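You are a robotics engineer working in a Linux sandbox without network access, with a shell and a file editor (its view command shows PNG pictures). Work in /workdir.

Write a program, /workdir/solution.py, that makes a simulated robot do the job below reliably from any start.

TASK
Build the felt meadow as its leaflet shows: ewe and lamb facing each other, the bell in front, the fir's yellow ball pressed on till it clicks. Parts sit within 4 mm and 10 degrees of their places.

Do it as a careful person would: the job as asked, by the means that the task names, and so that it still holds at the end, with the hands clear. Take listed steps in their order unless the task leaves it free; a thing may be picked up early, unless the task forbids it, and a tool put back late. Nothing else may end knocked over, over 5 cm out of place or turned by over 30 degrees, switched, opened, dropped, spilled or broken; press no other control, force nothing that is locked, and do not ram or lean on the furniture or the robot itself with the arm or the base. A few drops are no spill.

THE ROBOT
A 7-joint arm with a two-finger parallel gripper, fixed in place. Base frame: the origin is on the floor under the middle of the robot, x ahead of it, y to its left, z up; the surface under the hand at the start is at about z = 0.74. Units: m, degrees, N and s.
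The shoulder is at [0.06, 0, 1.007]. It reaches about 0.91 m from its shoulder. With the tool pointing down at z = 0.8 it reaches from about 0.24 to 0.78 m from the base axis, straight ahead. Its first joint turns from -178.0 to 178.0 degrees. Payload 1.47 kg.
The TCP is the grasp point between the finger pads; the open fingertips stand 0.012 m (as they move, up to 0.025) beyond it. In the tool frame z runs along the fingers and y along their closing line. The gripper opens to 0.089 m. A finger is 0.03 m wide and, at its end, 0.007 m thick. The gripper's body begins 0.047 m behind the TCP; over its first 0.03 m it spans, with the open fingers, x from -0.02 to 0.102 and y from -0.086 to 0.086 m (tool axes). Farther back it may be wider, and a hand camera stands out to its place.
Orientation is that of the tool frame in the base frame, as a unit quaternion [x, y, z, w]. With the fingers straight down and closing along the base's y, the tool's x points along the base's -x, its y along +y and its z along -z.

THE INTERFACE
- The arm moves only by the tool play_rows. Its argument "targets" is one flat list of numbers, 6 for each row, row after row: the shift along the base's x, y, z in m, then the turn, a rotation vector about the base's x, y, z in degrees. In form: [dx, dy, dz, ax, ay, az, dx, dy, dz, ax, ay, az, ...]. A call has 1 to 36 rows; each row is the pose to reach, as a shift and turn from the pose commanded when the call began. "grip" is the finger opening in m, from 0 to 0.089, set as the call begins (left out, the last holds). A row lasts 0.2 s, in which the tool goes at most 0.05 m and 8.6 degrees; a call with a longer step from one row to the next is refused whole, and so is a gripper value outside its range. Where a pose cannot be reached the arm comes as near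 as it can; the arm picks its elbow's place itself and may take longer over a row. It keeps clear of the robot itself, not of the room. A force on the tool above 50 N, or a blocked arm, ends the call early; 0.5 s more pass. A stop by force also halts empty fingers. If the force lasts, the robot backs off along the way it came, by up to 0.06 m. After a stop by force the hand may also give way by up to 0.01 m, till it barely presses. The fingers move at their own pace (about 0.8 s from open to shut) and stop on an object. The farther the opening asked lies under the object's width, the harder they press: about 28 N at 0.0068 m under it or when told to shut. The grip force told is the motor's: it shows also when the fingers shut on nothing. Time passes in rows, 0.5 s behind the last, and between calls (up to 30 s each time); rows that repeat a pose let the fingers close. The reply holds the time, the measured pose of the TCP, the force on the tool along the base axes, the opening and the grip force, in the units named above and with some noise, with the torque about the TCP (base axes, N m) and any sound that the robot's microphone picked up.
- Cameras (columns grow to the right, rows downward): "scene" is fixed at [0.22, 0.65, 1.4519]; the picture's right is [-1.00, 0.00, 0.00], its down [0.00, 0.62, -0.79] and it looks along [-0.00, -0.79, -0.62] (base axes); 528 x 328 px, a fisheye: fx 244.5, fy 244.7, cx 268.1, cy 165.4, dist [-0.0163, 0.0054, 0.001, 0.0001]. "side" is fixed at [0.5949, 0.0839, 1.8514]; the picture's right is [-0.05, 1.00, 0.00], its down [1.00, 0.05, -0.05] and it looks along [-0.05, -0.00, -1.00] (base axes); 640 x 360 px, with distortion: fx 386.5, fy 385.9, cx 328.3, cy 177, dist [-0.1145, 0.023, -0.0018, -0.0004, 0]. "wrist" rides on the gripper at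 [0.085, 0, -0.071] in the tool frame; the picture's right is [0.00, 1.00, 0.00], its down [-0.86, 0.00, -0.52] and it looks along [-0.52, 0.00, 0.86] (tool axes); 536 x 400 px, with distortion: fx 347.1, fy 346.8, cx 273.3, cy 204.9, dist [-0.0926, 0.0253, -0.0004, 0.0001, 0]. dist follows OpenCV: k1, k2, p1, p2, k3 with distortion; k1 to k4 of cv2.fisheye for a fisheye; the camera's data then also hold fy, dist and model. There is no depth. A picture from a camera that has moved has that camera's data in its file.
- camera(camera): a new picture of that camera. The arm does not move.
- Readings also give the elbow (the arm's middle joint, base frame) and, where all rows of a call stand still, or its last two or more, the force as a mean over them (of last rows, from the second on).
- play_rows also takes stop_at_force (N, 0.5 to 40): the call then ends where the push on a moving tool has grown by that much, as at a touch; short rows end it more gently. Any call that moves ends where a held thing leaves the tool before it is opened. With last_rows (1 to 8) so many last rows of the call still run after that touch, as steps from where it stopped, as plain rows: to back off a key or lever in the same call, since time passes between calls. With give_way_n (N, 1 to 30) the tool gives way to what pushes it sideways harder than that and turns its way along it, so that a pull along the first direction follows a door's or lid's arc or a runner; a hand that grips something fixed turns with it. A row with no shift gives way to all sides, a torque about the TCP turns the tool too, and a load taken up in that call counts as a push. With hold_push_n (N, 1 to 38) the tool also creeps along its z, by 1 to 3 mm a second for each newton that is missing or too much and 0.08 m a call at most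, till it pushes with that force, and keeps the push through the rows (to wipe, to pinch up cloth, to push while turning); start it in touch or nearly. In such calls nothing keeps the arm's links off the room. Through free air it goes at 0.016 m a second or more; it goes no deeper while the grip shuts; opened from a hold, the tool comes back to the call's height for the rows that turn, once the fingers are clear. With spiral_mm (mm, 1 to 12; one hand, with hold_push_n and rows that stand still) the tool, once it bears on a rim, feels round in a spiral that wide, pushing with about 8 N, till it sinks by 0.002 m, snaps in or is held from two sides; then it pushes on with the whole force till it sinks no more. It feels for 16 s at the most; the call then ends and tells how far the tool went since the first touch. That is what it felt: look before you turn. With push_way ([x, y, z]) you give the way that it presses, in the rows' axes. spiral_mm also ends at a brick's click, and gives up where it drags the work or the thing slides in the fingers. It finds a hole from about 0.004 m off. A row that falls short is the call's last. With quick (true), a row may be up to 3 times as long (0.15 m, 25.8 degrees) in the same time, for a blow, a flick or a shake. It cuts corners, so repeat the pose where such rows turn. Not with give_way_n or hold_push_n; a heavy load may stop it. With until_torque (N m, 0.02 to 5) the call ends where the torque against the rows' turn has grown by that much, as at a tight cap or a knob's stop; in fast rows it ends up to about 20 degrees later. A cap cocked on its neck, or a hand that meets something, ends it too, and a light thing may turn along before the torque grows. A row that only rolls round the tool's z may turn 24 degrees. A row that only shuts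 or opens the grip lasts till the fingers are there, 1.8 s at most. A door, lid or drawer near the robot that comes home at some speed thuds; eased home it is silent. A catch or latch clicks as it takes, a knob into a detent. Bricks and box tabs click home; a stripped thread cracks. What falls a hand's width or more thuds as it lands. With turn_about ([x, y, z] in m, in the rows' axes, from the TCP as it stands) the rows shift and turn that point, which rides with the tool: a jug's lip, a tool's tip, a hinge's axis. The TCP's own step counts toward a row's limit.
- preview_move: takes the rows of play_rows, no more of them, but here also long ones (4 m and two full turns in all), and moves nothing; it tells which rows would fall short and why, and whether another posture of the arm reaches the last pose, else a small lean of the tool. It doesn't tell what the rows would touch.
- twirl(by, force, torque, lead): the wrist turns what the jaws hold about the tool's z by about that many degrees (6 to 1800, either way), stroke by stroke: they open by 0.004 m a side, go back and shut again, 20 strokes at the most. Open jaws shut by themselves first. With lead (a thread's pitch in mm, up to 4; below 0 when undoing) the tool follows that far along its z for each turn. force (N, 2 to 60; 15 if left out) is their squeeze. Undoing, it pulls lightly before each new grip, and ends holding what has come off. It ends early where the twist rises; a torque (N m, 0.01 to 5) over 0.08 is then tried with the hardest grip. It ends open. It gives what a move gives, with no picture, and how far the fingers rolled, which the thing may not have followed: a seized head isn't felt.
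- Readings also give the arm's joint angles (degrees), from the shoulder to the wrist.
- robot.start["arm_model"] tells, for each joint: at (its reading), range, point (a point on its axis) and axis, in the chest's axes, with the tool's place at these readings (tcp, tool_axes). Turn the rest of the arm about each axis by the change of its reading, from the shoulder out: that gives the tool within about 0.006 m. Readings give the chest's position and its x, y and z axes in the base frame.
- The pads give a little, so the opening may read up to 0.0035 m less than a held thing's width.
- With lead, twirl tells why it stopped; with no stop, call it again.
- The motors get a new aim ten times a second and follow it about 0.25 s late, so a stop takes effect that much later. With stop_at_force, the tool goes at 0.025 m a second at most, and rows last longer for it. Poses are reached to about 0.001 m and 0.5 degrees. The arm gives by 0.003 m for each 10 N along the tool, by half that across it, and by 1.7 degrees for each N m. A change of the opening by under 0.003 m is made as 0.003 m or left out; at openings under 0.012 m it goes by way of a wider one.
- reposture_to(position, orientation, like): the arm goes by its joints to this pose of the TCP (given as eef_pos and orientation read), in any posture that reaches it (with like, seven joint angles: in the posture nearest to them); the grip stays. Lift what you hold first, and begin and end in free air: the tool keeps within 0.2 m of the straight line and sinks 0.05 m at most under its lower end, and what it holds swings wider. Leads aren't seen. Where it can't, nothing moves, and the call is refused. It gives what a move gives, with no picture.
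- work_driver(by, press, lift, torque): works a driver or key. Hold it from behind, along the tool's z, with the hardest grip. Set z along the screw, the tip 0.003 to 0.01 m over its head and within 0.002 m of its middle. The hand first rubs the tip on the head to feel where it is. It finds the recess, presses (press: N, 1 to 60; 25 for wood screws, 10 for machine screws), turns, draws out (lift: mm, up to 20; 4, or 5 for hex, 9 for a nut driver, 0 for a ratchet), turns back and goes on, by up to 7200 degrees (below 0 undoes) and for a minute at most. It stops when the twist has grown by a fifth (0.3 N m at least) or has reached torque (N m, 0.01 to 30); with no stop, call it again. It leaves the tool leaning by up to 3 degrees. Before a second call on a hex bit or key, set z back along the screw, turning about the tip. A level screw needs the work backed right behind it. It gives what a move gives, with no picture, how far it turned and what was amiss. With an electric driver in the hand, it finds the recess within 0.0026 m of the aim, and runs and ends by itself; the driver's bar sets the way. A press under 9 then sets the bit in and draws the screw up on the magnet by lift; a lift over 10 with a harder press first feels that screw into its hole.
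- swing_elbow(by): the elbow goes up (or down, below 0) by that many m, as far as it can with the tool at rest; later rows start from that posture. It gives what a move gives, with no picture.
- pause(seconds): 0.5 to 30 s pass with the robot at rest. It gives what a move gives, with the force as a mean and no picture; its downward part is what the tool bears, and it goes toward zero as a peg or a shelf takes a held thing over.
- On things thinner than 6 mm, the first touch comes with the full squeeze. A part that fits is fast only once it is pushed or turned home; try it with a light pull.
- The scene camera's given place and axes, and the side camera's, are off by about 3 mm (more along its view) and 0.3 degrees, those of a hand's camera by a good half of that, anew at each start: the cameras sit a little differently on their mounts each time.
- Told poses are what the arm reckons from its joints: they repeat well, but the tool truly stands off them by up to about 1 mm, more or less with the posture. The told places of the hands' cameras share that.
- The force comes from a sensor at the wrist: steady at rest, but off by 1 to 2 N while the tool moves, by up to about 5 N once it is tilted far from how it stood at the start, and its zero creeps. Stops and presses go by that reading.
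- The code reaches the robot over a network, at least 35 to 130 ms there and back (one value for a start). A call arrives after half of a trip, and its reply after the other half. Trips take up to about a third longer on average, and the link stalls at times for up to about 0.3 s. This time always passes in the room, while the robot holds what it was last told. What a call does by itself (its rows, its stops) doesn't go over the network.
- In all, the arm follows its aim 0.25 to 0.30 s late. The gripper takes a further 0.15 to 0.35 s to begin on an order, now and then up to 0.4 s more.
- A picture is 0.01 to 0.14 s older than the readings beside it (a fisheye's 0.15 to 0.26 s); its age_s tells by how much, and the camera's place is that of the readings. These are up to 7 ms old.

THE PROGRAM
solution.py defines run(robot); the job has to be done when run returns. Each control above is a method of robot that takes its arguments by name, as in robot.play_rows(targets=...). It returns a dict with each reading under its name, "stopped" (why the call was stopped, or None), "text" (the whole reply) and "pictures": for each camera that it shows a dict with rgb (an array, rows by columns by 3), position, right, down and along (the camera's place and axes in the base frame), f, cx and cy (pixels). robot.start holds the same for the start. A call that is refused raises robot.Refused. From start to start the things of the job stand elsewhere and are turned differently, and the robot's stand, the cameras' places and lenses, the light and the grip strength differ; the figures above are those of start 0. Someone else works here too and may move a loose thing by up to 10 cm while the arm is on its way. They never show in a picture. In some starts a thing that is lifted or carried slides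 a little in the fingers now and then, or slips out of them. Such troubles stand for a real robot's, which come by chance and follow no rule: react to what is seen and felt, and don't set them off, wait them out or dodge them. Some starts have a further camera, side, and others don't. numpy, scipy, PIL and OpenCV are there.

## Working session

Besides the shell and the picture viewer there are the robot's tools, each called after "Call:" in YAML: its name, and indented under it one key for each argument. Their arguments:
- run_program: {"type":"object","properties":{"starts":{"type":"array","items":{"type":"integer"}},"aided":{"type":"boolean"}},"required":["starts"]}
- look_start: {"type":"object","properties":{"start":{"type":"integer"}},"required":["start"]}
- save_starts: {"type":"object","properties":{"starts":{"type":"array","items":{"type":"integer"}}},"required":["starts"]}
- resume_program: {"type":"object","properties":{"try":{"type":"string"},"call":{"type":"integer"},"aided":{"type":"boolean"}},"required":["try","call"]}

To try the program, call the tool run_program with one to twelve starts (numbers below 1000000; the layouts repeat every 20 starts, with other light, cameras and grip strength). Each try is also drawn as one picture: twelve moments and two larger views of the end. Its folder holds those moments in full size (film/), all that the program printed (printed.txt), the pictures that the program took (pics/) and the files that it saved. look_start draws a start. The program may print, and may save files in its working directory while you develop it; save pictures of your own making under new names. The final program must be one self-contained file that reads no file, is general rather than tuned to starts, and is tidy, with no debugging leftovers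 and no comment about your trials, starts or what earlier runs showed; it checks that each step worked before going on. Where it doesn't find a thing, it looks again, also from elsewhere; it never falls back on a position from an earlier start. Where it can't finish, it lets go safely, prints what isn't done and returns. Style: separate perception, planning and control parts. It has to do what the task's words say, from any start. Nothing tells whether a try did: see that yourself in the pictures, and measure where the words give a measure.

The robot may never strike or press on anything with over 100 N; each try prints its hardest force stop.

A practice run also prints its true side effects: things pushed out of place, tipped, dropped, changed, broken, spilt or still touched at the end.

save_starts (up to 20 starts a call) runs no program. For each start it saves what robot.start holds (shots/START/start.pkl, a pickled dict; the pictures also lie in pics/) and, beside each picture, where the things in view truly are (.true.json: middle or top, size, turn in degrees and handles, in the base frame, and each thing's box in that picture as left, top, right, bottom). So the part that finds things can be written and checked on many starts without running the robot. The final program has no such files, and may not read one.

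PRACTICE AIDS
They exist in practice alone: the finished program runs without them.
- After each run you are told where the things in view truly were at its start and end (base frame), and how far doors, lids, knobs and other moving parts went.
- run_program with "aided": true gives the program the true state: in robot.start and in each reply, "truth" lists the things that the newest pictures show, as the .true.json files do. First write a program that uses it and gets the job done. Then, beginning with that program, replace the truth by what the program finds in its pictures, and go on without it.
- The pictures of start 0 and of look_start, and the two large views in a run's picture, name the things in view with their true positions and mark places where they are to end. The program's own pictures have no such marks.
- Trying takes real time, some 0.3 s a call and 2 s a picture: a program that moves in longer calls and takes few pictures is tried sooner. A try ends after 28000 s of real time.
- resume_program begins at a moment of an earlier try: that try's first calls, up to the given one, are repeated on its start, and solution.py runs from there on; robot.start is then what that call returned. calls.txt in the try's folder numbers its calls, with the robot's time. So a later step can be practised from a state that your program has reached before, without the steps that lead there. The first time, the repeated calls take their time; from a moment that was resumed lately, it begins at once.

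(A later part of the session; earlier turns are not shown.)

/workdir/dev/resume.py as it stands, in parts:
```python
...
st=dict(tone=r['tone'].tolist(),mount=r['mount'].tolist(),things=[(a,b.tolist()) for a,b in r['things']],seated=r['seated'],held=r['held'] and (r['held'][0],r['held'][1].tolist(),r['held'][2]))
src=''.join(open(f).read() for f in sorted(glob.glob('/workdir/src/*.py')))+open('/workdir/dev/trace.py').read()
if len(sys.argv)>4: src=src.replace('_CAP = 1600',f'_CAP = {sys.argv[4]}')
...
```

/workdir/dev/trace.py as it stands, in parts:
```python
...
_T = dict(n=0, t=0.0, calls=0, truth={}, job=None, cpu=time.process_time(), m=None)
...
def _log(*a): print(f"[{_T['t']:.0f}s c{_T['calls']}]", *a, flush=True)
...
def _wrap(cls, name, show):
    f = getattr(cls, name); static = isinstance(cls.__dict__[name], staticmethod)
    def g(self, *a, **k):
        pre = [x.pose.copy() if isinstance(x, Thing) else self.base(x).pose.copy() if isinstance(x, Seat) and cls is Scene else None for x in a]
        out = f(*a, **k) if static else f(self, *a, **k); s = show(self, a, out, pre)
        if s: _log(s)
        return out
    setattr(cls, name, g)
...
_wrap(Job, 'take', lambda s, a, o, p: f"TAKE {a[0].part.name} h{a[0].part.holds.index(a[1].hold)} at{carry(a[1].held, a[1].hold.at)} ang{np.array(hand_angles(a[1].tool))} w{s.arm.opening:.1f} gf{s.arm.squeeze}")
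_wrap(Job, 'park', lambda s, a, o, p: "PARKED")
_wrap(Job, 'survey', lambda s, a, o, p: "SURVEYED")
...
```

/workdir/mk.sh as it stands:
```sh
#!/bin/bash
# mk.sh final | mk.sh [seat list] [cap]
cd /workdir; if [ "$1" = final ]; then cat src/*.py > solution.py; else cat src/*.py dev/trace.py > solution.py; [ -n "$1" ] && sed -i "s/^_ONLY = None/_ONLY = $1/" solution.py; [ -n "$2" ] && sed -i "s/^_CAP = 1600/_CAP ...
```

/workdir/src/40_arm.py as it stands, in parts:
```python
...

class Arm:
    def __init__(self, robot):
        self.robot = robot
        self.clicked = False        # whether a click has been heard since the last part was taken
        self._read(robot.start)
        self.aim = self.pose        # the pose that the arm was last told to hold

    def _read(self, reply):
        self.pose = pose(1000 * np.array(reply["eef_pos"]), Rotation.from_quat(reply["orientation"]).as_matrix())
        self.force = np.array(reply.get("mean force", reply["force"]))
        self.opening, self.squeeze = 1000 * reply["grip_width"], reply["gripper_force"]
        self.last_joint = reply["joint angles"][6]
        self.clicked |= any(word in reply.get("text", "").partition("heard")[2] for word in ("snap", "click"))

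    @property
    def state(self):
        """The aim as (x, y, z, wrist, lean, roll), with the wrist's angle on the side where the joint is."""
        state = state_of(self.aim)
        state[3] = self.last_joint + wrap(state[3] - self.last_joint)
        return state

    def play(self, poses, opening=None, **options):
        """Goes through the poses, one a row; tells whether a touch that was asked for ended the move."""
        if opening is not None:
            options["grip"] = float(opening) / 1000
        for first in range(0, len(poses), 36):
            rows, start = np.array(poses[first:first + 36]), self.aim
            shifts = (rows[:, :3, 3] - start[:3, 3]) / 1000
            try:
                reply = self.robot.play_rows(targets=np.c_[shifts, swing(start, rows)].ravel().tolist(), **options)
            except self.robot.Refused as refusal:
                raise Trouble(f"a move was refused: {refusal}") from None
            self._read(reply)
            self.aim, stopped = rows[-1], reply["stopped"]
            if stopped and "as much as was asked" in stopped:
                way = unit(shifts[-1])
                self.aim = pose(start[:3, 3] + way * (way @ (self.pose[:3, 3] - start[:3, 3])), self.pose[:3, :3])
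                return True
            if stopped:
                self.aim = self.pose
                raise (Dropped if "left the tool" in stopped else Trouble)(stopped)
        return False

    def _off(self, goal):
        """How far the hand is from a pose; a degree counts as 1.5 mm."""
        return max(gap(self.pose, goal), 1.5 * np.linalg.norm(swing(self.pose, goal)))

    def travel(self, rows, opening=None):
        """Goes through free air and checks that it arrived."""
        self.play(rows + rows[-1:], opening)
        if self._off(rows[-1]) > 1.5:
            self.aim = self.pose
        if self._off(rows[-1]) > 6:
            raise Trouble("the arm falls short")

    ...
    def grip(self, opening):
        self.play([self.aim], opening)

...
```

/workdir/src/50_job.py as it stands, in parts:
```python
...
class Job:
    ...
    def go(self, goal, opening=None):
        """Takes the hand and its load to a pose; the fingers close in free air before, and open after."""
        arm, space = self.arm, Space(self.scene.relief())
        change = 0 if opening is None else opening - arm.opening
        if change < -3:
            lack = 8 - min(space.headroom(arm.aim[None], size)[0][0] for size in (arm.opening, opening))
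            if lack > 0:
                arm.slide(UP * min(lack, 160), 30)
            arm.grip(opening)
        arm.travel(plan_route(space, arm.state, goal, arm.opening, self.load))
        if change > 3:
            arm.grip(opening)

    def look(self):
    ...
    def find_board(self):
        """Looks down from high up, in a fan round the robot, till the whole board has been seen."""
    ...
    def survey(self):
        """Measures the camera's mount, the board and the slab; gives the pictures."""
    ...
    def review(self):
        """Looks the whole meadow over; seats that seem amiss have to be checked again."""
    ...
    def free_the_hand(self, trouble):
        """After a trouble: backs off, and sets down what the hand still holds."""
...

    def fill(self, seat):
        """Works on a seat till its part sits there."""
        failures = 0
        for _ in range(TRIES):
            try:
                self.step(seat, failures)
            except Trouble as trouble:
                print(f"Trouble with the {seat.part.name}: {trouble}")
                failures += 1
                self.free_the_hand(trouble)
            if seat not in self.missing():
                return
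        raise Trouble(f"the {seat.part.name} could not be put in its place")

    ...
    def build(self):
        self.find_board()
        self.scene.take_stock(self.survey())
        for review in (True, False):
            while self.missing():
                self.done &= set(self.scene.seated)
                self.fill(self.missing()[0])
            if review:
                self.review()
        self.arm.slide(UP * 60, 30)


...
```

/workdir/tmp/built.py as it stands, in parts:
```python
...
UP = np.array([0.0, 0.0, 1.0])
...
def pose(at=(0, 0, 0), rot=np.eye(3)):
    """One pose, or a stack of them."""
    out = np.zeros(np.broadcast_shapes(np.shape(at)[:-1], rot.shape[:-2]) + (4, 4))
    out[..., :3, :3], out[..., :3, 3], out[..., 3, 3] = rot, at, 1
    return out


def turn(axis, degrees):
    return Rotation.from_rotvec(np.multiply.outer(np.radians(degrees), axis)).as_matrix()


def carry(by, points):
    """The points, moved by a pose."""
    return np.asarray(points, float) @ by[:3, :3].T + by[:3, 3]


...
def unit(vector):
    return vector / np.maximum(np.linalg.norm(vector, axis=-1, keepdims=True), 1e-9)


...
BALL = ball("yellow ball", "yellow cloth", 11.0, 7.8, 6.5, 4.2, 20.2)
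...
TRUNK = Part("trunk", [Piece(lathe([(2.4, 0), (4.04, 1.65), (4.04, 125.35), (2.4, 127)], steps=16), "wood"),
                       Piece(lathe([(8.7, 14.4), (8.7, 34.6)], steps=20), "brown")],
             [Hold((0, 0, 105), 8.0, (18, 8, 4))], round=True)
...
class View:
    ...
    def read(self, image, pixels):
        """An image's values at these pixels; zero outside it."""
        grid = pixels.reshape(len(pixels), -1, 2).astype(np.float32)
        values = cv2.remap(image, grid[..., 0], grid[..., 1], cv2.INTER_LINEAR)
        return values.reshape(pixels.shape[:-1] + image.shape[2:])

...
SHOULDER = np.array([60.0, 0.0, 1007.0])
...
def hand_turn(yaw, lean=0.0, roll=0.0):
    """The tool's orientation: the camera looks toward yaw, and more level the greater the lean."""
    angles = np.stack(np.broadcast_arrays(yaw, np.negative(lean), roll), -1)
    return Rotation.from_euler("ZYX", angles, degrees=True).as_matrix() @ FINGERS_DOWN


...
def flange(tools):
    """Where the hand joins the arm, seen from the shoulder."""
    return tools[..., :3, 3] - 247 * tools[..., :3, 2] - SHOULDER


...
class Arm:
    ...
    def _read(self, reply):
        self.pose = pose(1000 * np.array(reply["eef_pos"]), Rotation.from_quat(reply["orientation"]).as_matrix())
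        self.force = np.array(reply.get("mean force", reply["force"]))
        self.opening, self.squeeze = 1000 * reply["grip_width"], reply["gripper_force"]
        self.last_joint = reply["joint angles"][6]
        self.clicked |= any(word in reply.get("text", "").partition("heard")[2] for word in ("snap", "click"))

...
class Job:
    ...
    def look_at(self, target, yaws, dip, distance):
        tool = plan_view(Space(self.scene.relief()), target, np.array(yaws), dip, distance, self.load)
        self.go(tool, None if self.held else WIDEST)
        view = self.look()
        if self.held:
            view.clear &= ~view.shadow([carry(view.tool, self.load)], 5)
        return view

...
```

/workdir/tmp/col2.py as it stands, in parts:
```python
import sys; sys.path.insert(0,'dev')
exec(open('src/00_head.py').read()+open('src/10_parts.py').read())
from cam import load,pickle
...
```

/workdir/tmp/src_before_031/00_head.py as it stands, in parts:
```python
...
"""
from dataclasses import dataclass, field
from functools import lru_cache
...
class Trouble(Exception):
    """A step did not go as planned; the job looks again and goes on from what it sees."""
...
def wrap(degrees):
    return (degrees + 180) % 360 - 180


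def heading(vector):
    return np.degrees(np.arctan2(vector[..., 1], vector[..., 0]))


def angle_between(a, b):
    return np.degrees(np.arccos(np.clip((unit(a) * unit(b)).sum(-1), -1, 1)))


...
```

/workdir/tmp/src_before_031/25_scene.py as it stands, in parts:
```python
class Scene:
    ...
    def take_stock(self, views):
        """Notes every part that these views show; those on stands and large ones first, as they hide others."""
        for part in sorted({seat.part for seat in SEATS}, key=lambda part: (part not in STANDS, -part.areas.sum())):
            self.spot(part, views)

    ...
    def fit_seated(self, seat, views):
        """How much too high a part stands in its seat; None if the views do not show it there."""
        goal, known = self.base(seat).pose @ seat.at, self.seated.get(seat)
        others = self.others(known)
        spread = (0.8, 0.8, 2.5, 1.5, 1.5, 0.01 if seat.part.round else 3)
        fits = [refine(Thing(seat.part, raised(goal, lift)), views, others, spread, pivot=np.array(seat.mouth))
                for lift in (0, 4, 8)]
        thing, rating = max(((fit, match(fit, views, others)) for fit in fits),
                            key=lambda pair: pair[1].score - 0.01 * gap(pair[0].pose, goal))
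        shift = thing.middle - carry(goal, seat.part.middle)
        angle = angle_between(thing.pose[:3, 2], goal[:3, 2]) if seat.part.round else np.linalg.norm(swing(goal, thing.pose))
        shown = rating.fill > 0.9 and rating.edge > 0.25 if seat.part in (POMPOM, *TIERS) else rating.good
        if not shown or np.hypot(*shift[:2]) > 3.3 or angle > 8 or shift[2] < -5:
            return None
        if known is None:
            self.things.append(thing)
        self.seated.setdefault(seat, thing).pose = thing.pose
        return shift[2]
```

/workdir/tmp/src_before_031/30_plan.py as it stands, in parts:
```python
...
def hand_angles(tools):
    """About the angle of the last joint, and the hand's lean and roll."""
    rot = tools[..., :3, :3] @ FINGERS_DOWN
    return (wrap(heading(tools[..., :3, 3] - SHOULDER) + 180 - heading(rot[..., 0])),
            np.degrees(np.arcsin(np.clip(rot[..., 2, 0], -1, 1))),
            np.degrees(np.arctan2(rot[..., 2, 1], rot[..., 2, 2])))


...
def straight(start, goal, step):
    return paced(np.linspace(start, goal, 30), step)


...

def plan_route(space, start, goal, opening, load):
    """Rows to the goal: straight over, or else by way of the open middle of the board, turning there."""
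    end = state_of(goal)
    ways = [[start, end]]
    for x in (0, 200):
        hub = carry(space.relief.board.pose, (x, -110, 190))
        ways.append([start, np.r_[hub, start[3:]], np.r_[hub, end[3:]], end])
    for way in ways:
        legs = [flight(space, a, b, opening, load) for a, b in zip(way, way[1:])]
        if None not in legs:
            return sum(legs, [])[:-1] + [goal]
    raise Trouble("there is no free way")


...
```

Call:
resume_program:
  try: "023_start8"
  call: 8

```text
start 8: the program ran to its end; ended at 29 s after 12 calls; force stops 0; side effects: none; picture: runs/031_start8/film.png
truly, at the start (base frame, m): meadow slab middle [0.459, 0.347, 0.761], turned -45.0 degrees; black leg middle [0.24, 0.354, 0.779], turned -45.0 degrees; black leg middle [0.271, 0.323, 0.779], turned -45.0 degrees; black leg middle [0.302, 0.292, 0.779], turned -45.0 degrees; black leg middle [0.333, 0.261, 0.779], turned -45.0 degrees; ewe body middle [0.267, 0.648, 0.785], turned 171.0 degrees; ewe head middle [0.358, 0.558, 0.763], turned 10.0 degrees; bell collar middle [0.294, 0.492, 0.76], turned -35.0 degrees; tail pompom middle [0.093, 0.543, 0.748], turned 38.0 degrees; brown leg middle [0.374, 0.22, 0.774], turned -45.0 degrees; brown leg middle [0.405, 0.189, 0.774], turned -45.0 degrees; brown leg middle [0.436, 0.158, 0.774], turned -45.0 degrees; brown leg middle [0.467, 0.127, 0.774], turned -45.0 degrees; lamb body middle [0.513, 0.015, 0.775], turned -89.0 degrees; lamb head middle [0.184, 0.434, 0.761], turned -119.0 degrees; fir trunk middle [0.566, 0.127, 0.816], turned -45.0 degrees
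truly, at the end (base frame, m): meadow slab middle [0.459, 0.347, 0.761], turned -45.0 degrees; black leg middle [0.24, 0.354, 0.779], turned -45.0 degrees; black leg middle [0.271, 0.323, 0.779], turned -45.0 degrees; black leg middle [0.302, 0.292, 0.779], turned -45.0 degrees; black leg middle [0.333, 0.261, 0.779], turned -45.0 degrees; ewe body middle [0.267, 0.648, 0.785], turned 171.0 degrees; ewe head middle [0.358, 0.558, 0.763], turned 10.0 degrees; bell collar middle [0.294, 0.492, 0.76], turned -35.0 degrees; tail pompom middle [0.093, 0.543, 0.748], turned 38.0 degrees; brown leg middle [0.405, 0.189, 0.774], turned -45.0 degrees; brown leg middle [0.436, 0.158, 0.774], turned -45.0 degrees; brown leg middle [0.467, 0.127, 0.774], turned -45.0 degrees; lamb body middle [0.513, 0.015, 0.775], turned -89.0 degrees; lamb head middle [0.184, 0.434, 0.761], turned -119.0 degrees; fir trunk middle [0.566, 0.127, 0.816], turned -45.0 degrees; largest fir tier middle [0.675, 0.124, 0.759], turned -45.0 degrees
[29s c9] END cpu 1
```

```bash
cd /workdir && cat runs/031_start8/log.txt | cut -c1-230
```

```text
[13s c0] -101 [117.9, 96.1, -130.6, 138.7, 92.1, 107.0, -59.2] [-0.0428, 0.279, 1.01] [ 394.6  285.  1025.2] time: 13.3|eef_pos: [0.3946, 0.285, 1.0252]|orientation: [0.888, 0.372, 0.249, -0.103]|force: [-0.1, -0.1, -0.2]|wrist_to
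[14s c0] -100 [117.8, 95.9, -130.6, 138.6, 92.0, 107.0, -59.3] [-0.0419, 0.2798, 1.011] [ 395.1  284.7 1025.1] time: 14.3|eef_pos: [0.3951, 0.2847, 1.0251]|orientation: [0.888, 0.372, 0.249, -0.103]|force: [-0.1, -0.1, -0.1]|wrist
[15s c0] -100 [117.8, 95.9, -130.6, 138.6, 92.1, 107.0, -59.3] [-0.0419, 0.2798, 1.011] [ 395.1  284.7 1025. ] time: 15.2|eef_pos: [0.3951, 0.2847, 1.025]|orientation: [0.888, 0.372, 0.249, -0.103]|force: [-0.2, -0.1, -0.1]|wrist_
[16s c0] -100 [117.8, 95.9, -130.6, 138.6, 92.0, 107.0, -59.3] [-0.0419, 0.2798, 1.011] [ 395.1  284.7 1025. ] time: 16.1|eef_pos: [0.3951, 0.2847, 1.025]|orientation: [0.888, 0.372, 0.249, -0.103]|force: [-0.1, -0.2, -0.2]|wrist_
[18s c1]    raise the arm falls short ['run', '<module>', 'look_at', 'go', 'travel']
[18s c1] -130 [120.7, 117.2, -141.9, 136.5, 101.6, 122.3, -35.8] [-0.0548, 0.2571, 0.9099] [ 294.1  386.1 1023.9] time: 18.4|eef_pos: [0.2941, 0.3861, 1.0239]|orientation: [0.889, 0.371, 0.248, -0.102]|force: [-0.2, 0.0, -0.2]|wri
[19s c2]    raise the arm falls short ['run', '<module>', 'look_at', 'go', 'travel']
[19s c2] -130 [120.9, 117.3, -141.9, 136.5, 101.5, 122.3, -35.7] [-0.0558, 0.2559, 0.9099] [ 292.6  386.8 1023.9] time: 19.2|eef_pos: [0.2926, 0.3868, 1.0239]|orientation: [0.889, 0.371, 0.248, -0.101]|force: [-0.1, -0.1, -0.2]|wr
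[22s c4] -102 [116.8, 97.4, -131.1, 138.9, 93.3, 108.8, -59.1] [-0.038, 0.281, 1.0042] [ 394.4  285.8 1024.4] time: 21.7|eef_pos: [0.3944, 0.2858, 1.0244]|orientation: [0.888, 0.372, 0.249, -0.106]|force: [-0.2, 0.0, -0.1]|wrist_t
[24s c6] -82 [64.9, 72.5, -113.2, 109.0, 97.4, 106.2, -87.4] [0.219, 0.2269, 1.1151] [ 622.3   60.5 1024.8] time: 24.3|eef_pos: [0.6223, 0.0605, 1.0248]|orientation: [0.889, 0.371, 0.247, -0.105]|force: [-0.3, 0.1, -0.2]|wrist_tor
[27s c8] -102 [116.8, 96.8, -131.0, 138.5, 92.9, 108.7, -58.9] [-0.0379, 0.281, 1.0059] [ 394.5  285.8 1024.6] time: 27.0|eef_pos: [0.3945, 0.2858, 1.0246]|orientation: [0.889, 0.371, 0.246, -0.108]|force: [-0.2, -0.1, -0.1]|wrist
[29s c9]    raise the arm falls short ['run', '<module>', 'look_at', 'go', 'travel']
[29s c9] -132 [120.2, 117.8, -142.9, 136.6, 103.3, 124.0, -35.9] [-0.0531, 0.257, 0.907] [ 286.3  392.9 1025.3] time: 28.6|eef_pos: [0.2863, 0.3929, 1.0253]|orientation: [0.883, 0.385, 0.246, -0.111]|force: [-0.3, -0.1, -0.4]|wris
[29s c9] END cpu 1
```

```bash
cd /workdir && cat > tmp/e.py <<'E'
def sw():
    s=_T['reply']; end=flange(arm.pose); e=np.array(s['elbow'])*1000-SHOULDER; a=unit(end); up=unit(UP-a*(a@UP)); p=e-a*(a@e)
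    _log(round(np.degrees(np.arctan2(np.cross(up,p)@a,up@p))), s['joint angles'], s['elbow'], arm.pose[:3,3], s.get('stopped'))
sw()
goal=pose(SHOULDER*(1,1,0)+turn(UP,40)@(430,0,1050),hand_turn(40+180))
try:
    arm._read(robot.reposture_to(position=(goal[:3,3]/1000).tolist(),orientation=Rotation.from_matrix(goal[:3,:3]).as_quat().tolist(),like=[40,-10,0,120,0,60,0])); arm.aim=goal
except robot.Refused as e: _log('refused',e)
sw(); _log(_T['reply']['text'][:400].replace('\n','|'))
for x in (-170,-340,0,320,0,-340):
    try: job.look_at(carry(scene.board.pose,(x,-10,9)),[job.ahead],90,380)
    except Trouble: pass
    sw()
E
python dev/resume.py 023_start8 4 tmp/e.py 2000
```

```text
picture call None
```

Call:
resume_program:
  try: "023_start8"
  call: 8

```text
start 8: the program ran to its end; ended at 32 s after 13 calls; force stops 0; side effects: none; picture: runs/032_start8/film.png
truly, at the start (base frame, m): meadow slab middle [0.459, 0.347, 0.761], turned -45.0 degrees; black leg middle [0.24, 0.354, 0.779], turned -45.0 degrees; black leg middle [0.271, 0.323, 0.779], turned -45.0 degrees; black leg middle [0.302, 0.292, 0.779], turned -45.0 degrees; black leg middle [0.333, 0.261, 0.779], turned -45.0 degrees; ewe body middle [0.267, 0.648, 0.785], turned 171.0 degrees; ewe head middle [0.358, 0.558, 0.763], turned 10.0 degrees; bell collar middle [0.294, 0.492, 0.76], turned -35.0 degrees; tail pompom middle [0.093, 0.543, 0.748], turned 38.0 degrees; brown leg middle [0.374, 0.22, 0.774], turned -45.0 degrees; brown leg middle [0.405, 0.189, 0.774], turned -45.0 degrees; brown leg middle [0.436, 0.158, 0.774], turned -45.0 degrees; brown leg middle [0.467, 0.127, 0.774], turned -45.0 degrees; lamb body middle [0.513, 0.015, 0.775], turned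 -89.0 degrees; lamb head middle [0.184, 0.434, 0.761], turned -119.0 degrees; fir trunk middle [0.566, 0.127, 0.816], turned -45.0 degrees
truly, at the end (base frame, m): meadow slab middle [0.459, 0.347, 0.761], turned -45.0 degrees; black leg middle [0.24, 0.354, 0.779], turned -45.0 degrees; black leg middle [0.271, 0.323, 0.779], turned -45.0 degrees; black leg middle [0.302, 0.292, 0.779], turned -45.0 degrees; black leg middle [0.333, 0.261, 0.779], turned -45.0 degrees; ewe body middle [0.267, 0.648, 0.785], turned 171.0 degrees; ewe head middle [0.358, 0.558, 0.763], turned 10.0 degrees; bell collar middle [0.294, 0.492, 0.76], turned -35.0 degrees; tail pompom middle [0.093, 0.543, 0.748], turned 38.0 degrees; lamb body middle [0.513, 0.015, 0.775], turned -89.0 degrees; lamb head middle [0.184, 0.434, 0.761], turned -119.0 degrees; fir trunk middle [0.566, 0.127, 0.816], turned -45.0 degrees; largest fir tier middle [0.675, 0.124, 0.759], turned -45.0 degrees; large fir tier middle [0.675, 0.244, 0.759], turned -45.0 degrees; small fir tier middle [0.749, 0.145, 0.759], turned 22.0 degrees; smallest fir tier middle [0.605, 0.172, 0.759], turned 89.0 degrees
[32s c12] END cpu 1
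```

```bash
cd /workdir && cat runs/032_start8/log.txt | cut -c1-430
```

```text
[13s c0] -101 [117.9, 96.1, -130.6, 138.7, 92.1, 107.0, -59.2] [-0.0428, 0.279, 1.01] [ 394.6  285.  1025.2] None
[18s c0] 1 [45.3, -9.7, -5.0, 113.6, -0.7, 76.1, 0.5] [0.065, -0.0011, 1.305] [ 389.2  276.5 1050.6] None
[18s c0] time: 17.5|eef_pos: [0.3892, 0.2765, 1.0506]|orientation: [0.939, 0.343, -0.001, -0.002]|force: [-0.1, 0.1, -0.2]|wrist_torque: [0.0, -0.01, 0.0]|grip_width: 0.0888|gripper_force: 0.1|joint angles: [45.3, -9.7, -5.0, 113.6, -0.7, 76.1, 0.5]|elbow: [0.065, -0.0011, 1.305]|chest position: [0.0001, 0.0002, 1.0069]|chest axes: [[1.0, 0.0, 0.0], [0.0, 1.0, 0.0], [0.0, 0.0, 1.0]]
[19s c2] -9 [46.1, -24.5, 17.8, 141.9, -4.5, 32.1, 22.2] [-0.004, -0.0438, 1.2941] [ 274.2  403.8 1024.9] None
[21s c4] -6 [40.9, -7.5, 43.2, 122.9, -22.3, 40.3, 54.1] [0.0359, 0.027, 1.302] [ 153.8  524.2 1025.2] None
[24s c6] 3 [44.0, -27.9, -4.4, 146.0, 2.5, 30.9, -7.8] [-0.0031, -0.0659, 1.29] [ 395.1  285.1 1024.6] None
[26s c8] -3 [46.0, 2.8, -47.2, 113.8, 34.1, 46.6, -66.0] [0.1219, 0.009, 1.2979] [ 622.7   60.2 1025.1] None
[29s c10] 3 [45.8, -28.1, -5.9, 146.3, -0.3, 30.6, -5.4] [0.0, -0.0698, 1.29] [ 394.8  285.2 1024. ] None
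[32s c12] -6 [40.4, -7.9, 43.6, 123.4, -22.0, 39.6, 53.7] [0.0348, 0.0258, 1.302] [ 153.2  524.4 1024.9] None
[32s c12] END cpu 1
```

```bash
cd /workdir && python - <<'E'
def sub(f,a,b):
    s=open(f).read(); assert s.count(a)==1,(f,a,s.count(a)); open(f,'w').write(s.replace(a,b))
A='src/40_arm.py'; J='src/50_job.py'; L='src/30_plan.py'; S='src/25_scene.py'
sub(A,'''class Arm:
''','''class Short(Trouble):
    """The arm has not reached the pose that it was told."""


class Arm:
''')
sub(A,'''        self.last_joint = reply["joint angles"][6]
''','''        self.last_joint, self.elbow = reply["joint angles"][6], 1000 * np.array(reply["elbow"])
''')
sub(A,'''    def play(self, poses, opening=None, **options):''','''    @property
    def wound_up(self):
        """Whether the elbow has sunk to one side, or the wrist's joints have turned against each other."""
        reach = flange(self.pose)
        swivel = angle_between(np.cross(reach, self.elbow - SHOULDER), np.cross(reach, UP))
        return swivel > 62 or abs(wrap(self.last_joint - hand_angles(self.pose)[0])) > 70

    def unwind(self, home):
        """Goes by the joints to the home pose, with the elbow up and the wrist straight."""
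        if self.pose[2, 3] < home[2, 3] - 90:
            raise Trouble("the hand is too low for the arm to unwind")
        try:
            self._read(self.robot.reposture_to(position=(home[:3, 3] / 1000).tolist(),
                                               orientation=Rotation.from_matrix(home[:3, :3]).as_quat().tolist(),
                                               like=[float(heading(home[:3, 3] - SHOULDER)), -10, 0, 115, 0, 70, 0]))
        except self.robot.Refused as refusal:
            raise Trouble(f"the arm does not unwind: {refusal}") from None
        self.aim = home if self._off(home) < 1.5 else self.pose

    def play(self, poses, opening=None, **options):''')
sub(A,'raise Trouble("the arm falls short")','raise Short("the arm falls short")')
sub(L,'''def plan_route(space, start, goal, opening, load):''','''def home_pose(board):
    """A pose high over the near side of the board, clear of everything."""
    bearing = heading(board.pose[:3, 3] - SHOULDER)
    return pose(SHOULDER * (1, 1, 0) + turn(UP, bearing) @ (410, 0, 1050), hand_turn(bearing + 180))


def plan_route(space, start, goal, opening, load):''')
sub(J,'''        arm.travel(plan_route(space, arm.state, goal, arm.opening, self.load))
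        if change > 3:
            arm.grip(opening)
''','''        if arm.wound_up:
            self.unwind(space)
        try:
            arm.travel(plan_route(space, arm.state, goal, arm.opening, self.load))
        except Short:
            self.unwind(space)
            arm.travel(plan_route(space, arm.state, goal, arm.opening, self.load))
        if change > 3:
            arm.grip(opening)

    def unwind(self, space):
        """The arm picks its postures itself and can wind itself up; it is set right high over the board."""
        arm, home = self.arm, home_pose(self.scene.board)
        with suppress(Short):
            arm.travel(plan_route(space, arm.state, home, arm.opening, self.load))
        arm.unwind(home)
''')
sub('src/00_head.py',"from dataclasses","from contextlib import suppress\nfrom dataclasses")
sub(J,'''    def fill(self, seat):''','''    def persist(self, action):
        """Does something that only looks, with up to three tries."""
        for _ in range(2):
            try:
                return action()
            except Trouble as trouble:
                print(f"Trouble while looking: {trouble}")
                self.free_the_hand(trouble)
        return action()

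    def fill(self, seat):''')
sub(J,'''        self.find_board()
        self.scene.take_stock(self.survey())''','''        self.persist(self.find_board)
        self.scene.take_stock(self.persist(self.survey))''')
sub(J,"                self.review()\n","                self.persist(self.review)\n")
sub(S,'''        if not shown or np.hypot(*shift[:2]) > 3.3 or angle''','''        cocked = seat.part is BALL and shift[2] > 3
        if not shown or np.hypot(*shift[:2]) > (5 if cocked or seat.base is TRUNK else 3.3) or angle''')
sub('dev/trace.py',"_wrap(Job, 'park'","_wrap(Arm, 'unwind', lambda s, a, o, p: 'UNWOUND')\n_wrap(Job, 'park'")
E
grep -n "cocked" src/25_scene.py
```

```text
128:        cocked = seat.part is BALL and shift[2] > 3
129:        if not shown or np.hypot(*shift[:2]) > (5 if cocked or seat.base is TRUNK else 3.3) or angle > 8 or shift[2] < -5:
```

```bash
cd /workdir && python - <<'E'
def sub(f,a,b):
    s=open(f).read(); assert s.count(a)==1,(f,a,s.count(a)); open(f,'w').write(s.replace(a,b))
sub('src/25_scene.py','''        cocked = seat.part is BALL and shift[2] > 3
        if not shown or np.hypot(*shift[:2]) > (5 if cocked or seat.base is TRUNK else 3.3) or angle''','''        if not shown or np.hypot(*shift[:2]) > (5 if seat.base is TRUNK else 3.3) or angle''')
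E
./mk.sh; cat dev/stats.py | head -40
```

```text
2079 solution.py
import re,glob,sys,collections,numpy as np
np.set_printoptions(precision=1,suppress=True,linewidth=200)
V=lambda s:np.array(s.split(),float)
H=collections.defaultdict(list); I=collections.defaultdict(list); S=collections.defaultdict(list)
for f in sorted(glob.glob(f'/workdir/runs/{sys.argv[1]}*/log.txt')):
    part=None; first=False
    for l in open(f):
        m=re.search(r'TAKE (.*) h\d',l)
        if m: part=m[1]; first=True
        m=re.search(r'held d\[(.*?)\] r\[(.*?)\].*TRUE\[(.*?)\]',l)
        if m and first: H[part].append(np.r_[V(m[3])+V(m[1]),V(m[3])]); first=False
        m=re.search(r'insert (\w+) short(\S+) T\[(.*?)\]',l)
        if m: T=[float(x) for x in m[3].split(',') if x]; I[part].append((len(T) if m[1]=='True' else -1, T[-1] if T and m[2]=='0.0' else np.nan))
        m=re.search(r'seated (.*) ok d\[(.*?)\] r\[(.*?)\] m(.*?)/(.*?)/(\S+)',l)
        if m: S[m[1]].append(np.r_[V(m[2])[2],float(m[5]),float(m[6])])
for p in I:
    h=np.array(H[p]); i=np.array(I[p]); s=np.array(S[p])
    print(f'{p[:12]:12s}','feels',''.join('X' if n<0 else str(min(int(n),9)) for n in i[:,0])[:48],'end %.1f+-%.1f'%(np.nanmean(np.r_[i[:,1],[np.nan]]),np.nanstd(np.r_[i[:,1],[np.nan]])) if np.isfinite(i[:,1]).any() else '', 'high %.1f+-%.1f'%(s[:,0].mean(),s[:,0].std()) if len(s) else '')
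    if len(h)>2 and len(sys.argv)>2: print('      before',h[:,:3].mean(0),h[:,:3].std(0),'after',h[:,3:].mean(0),h[:,3:].std(0))
```

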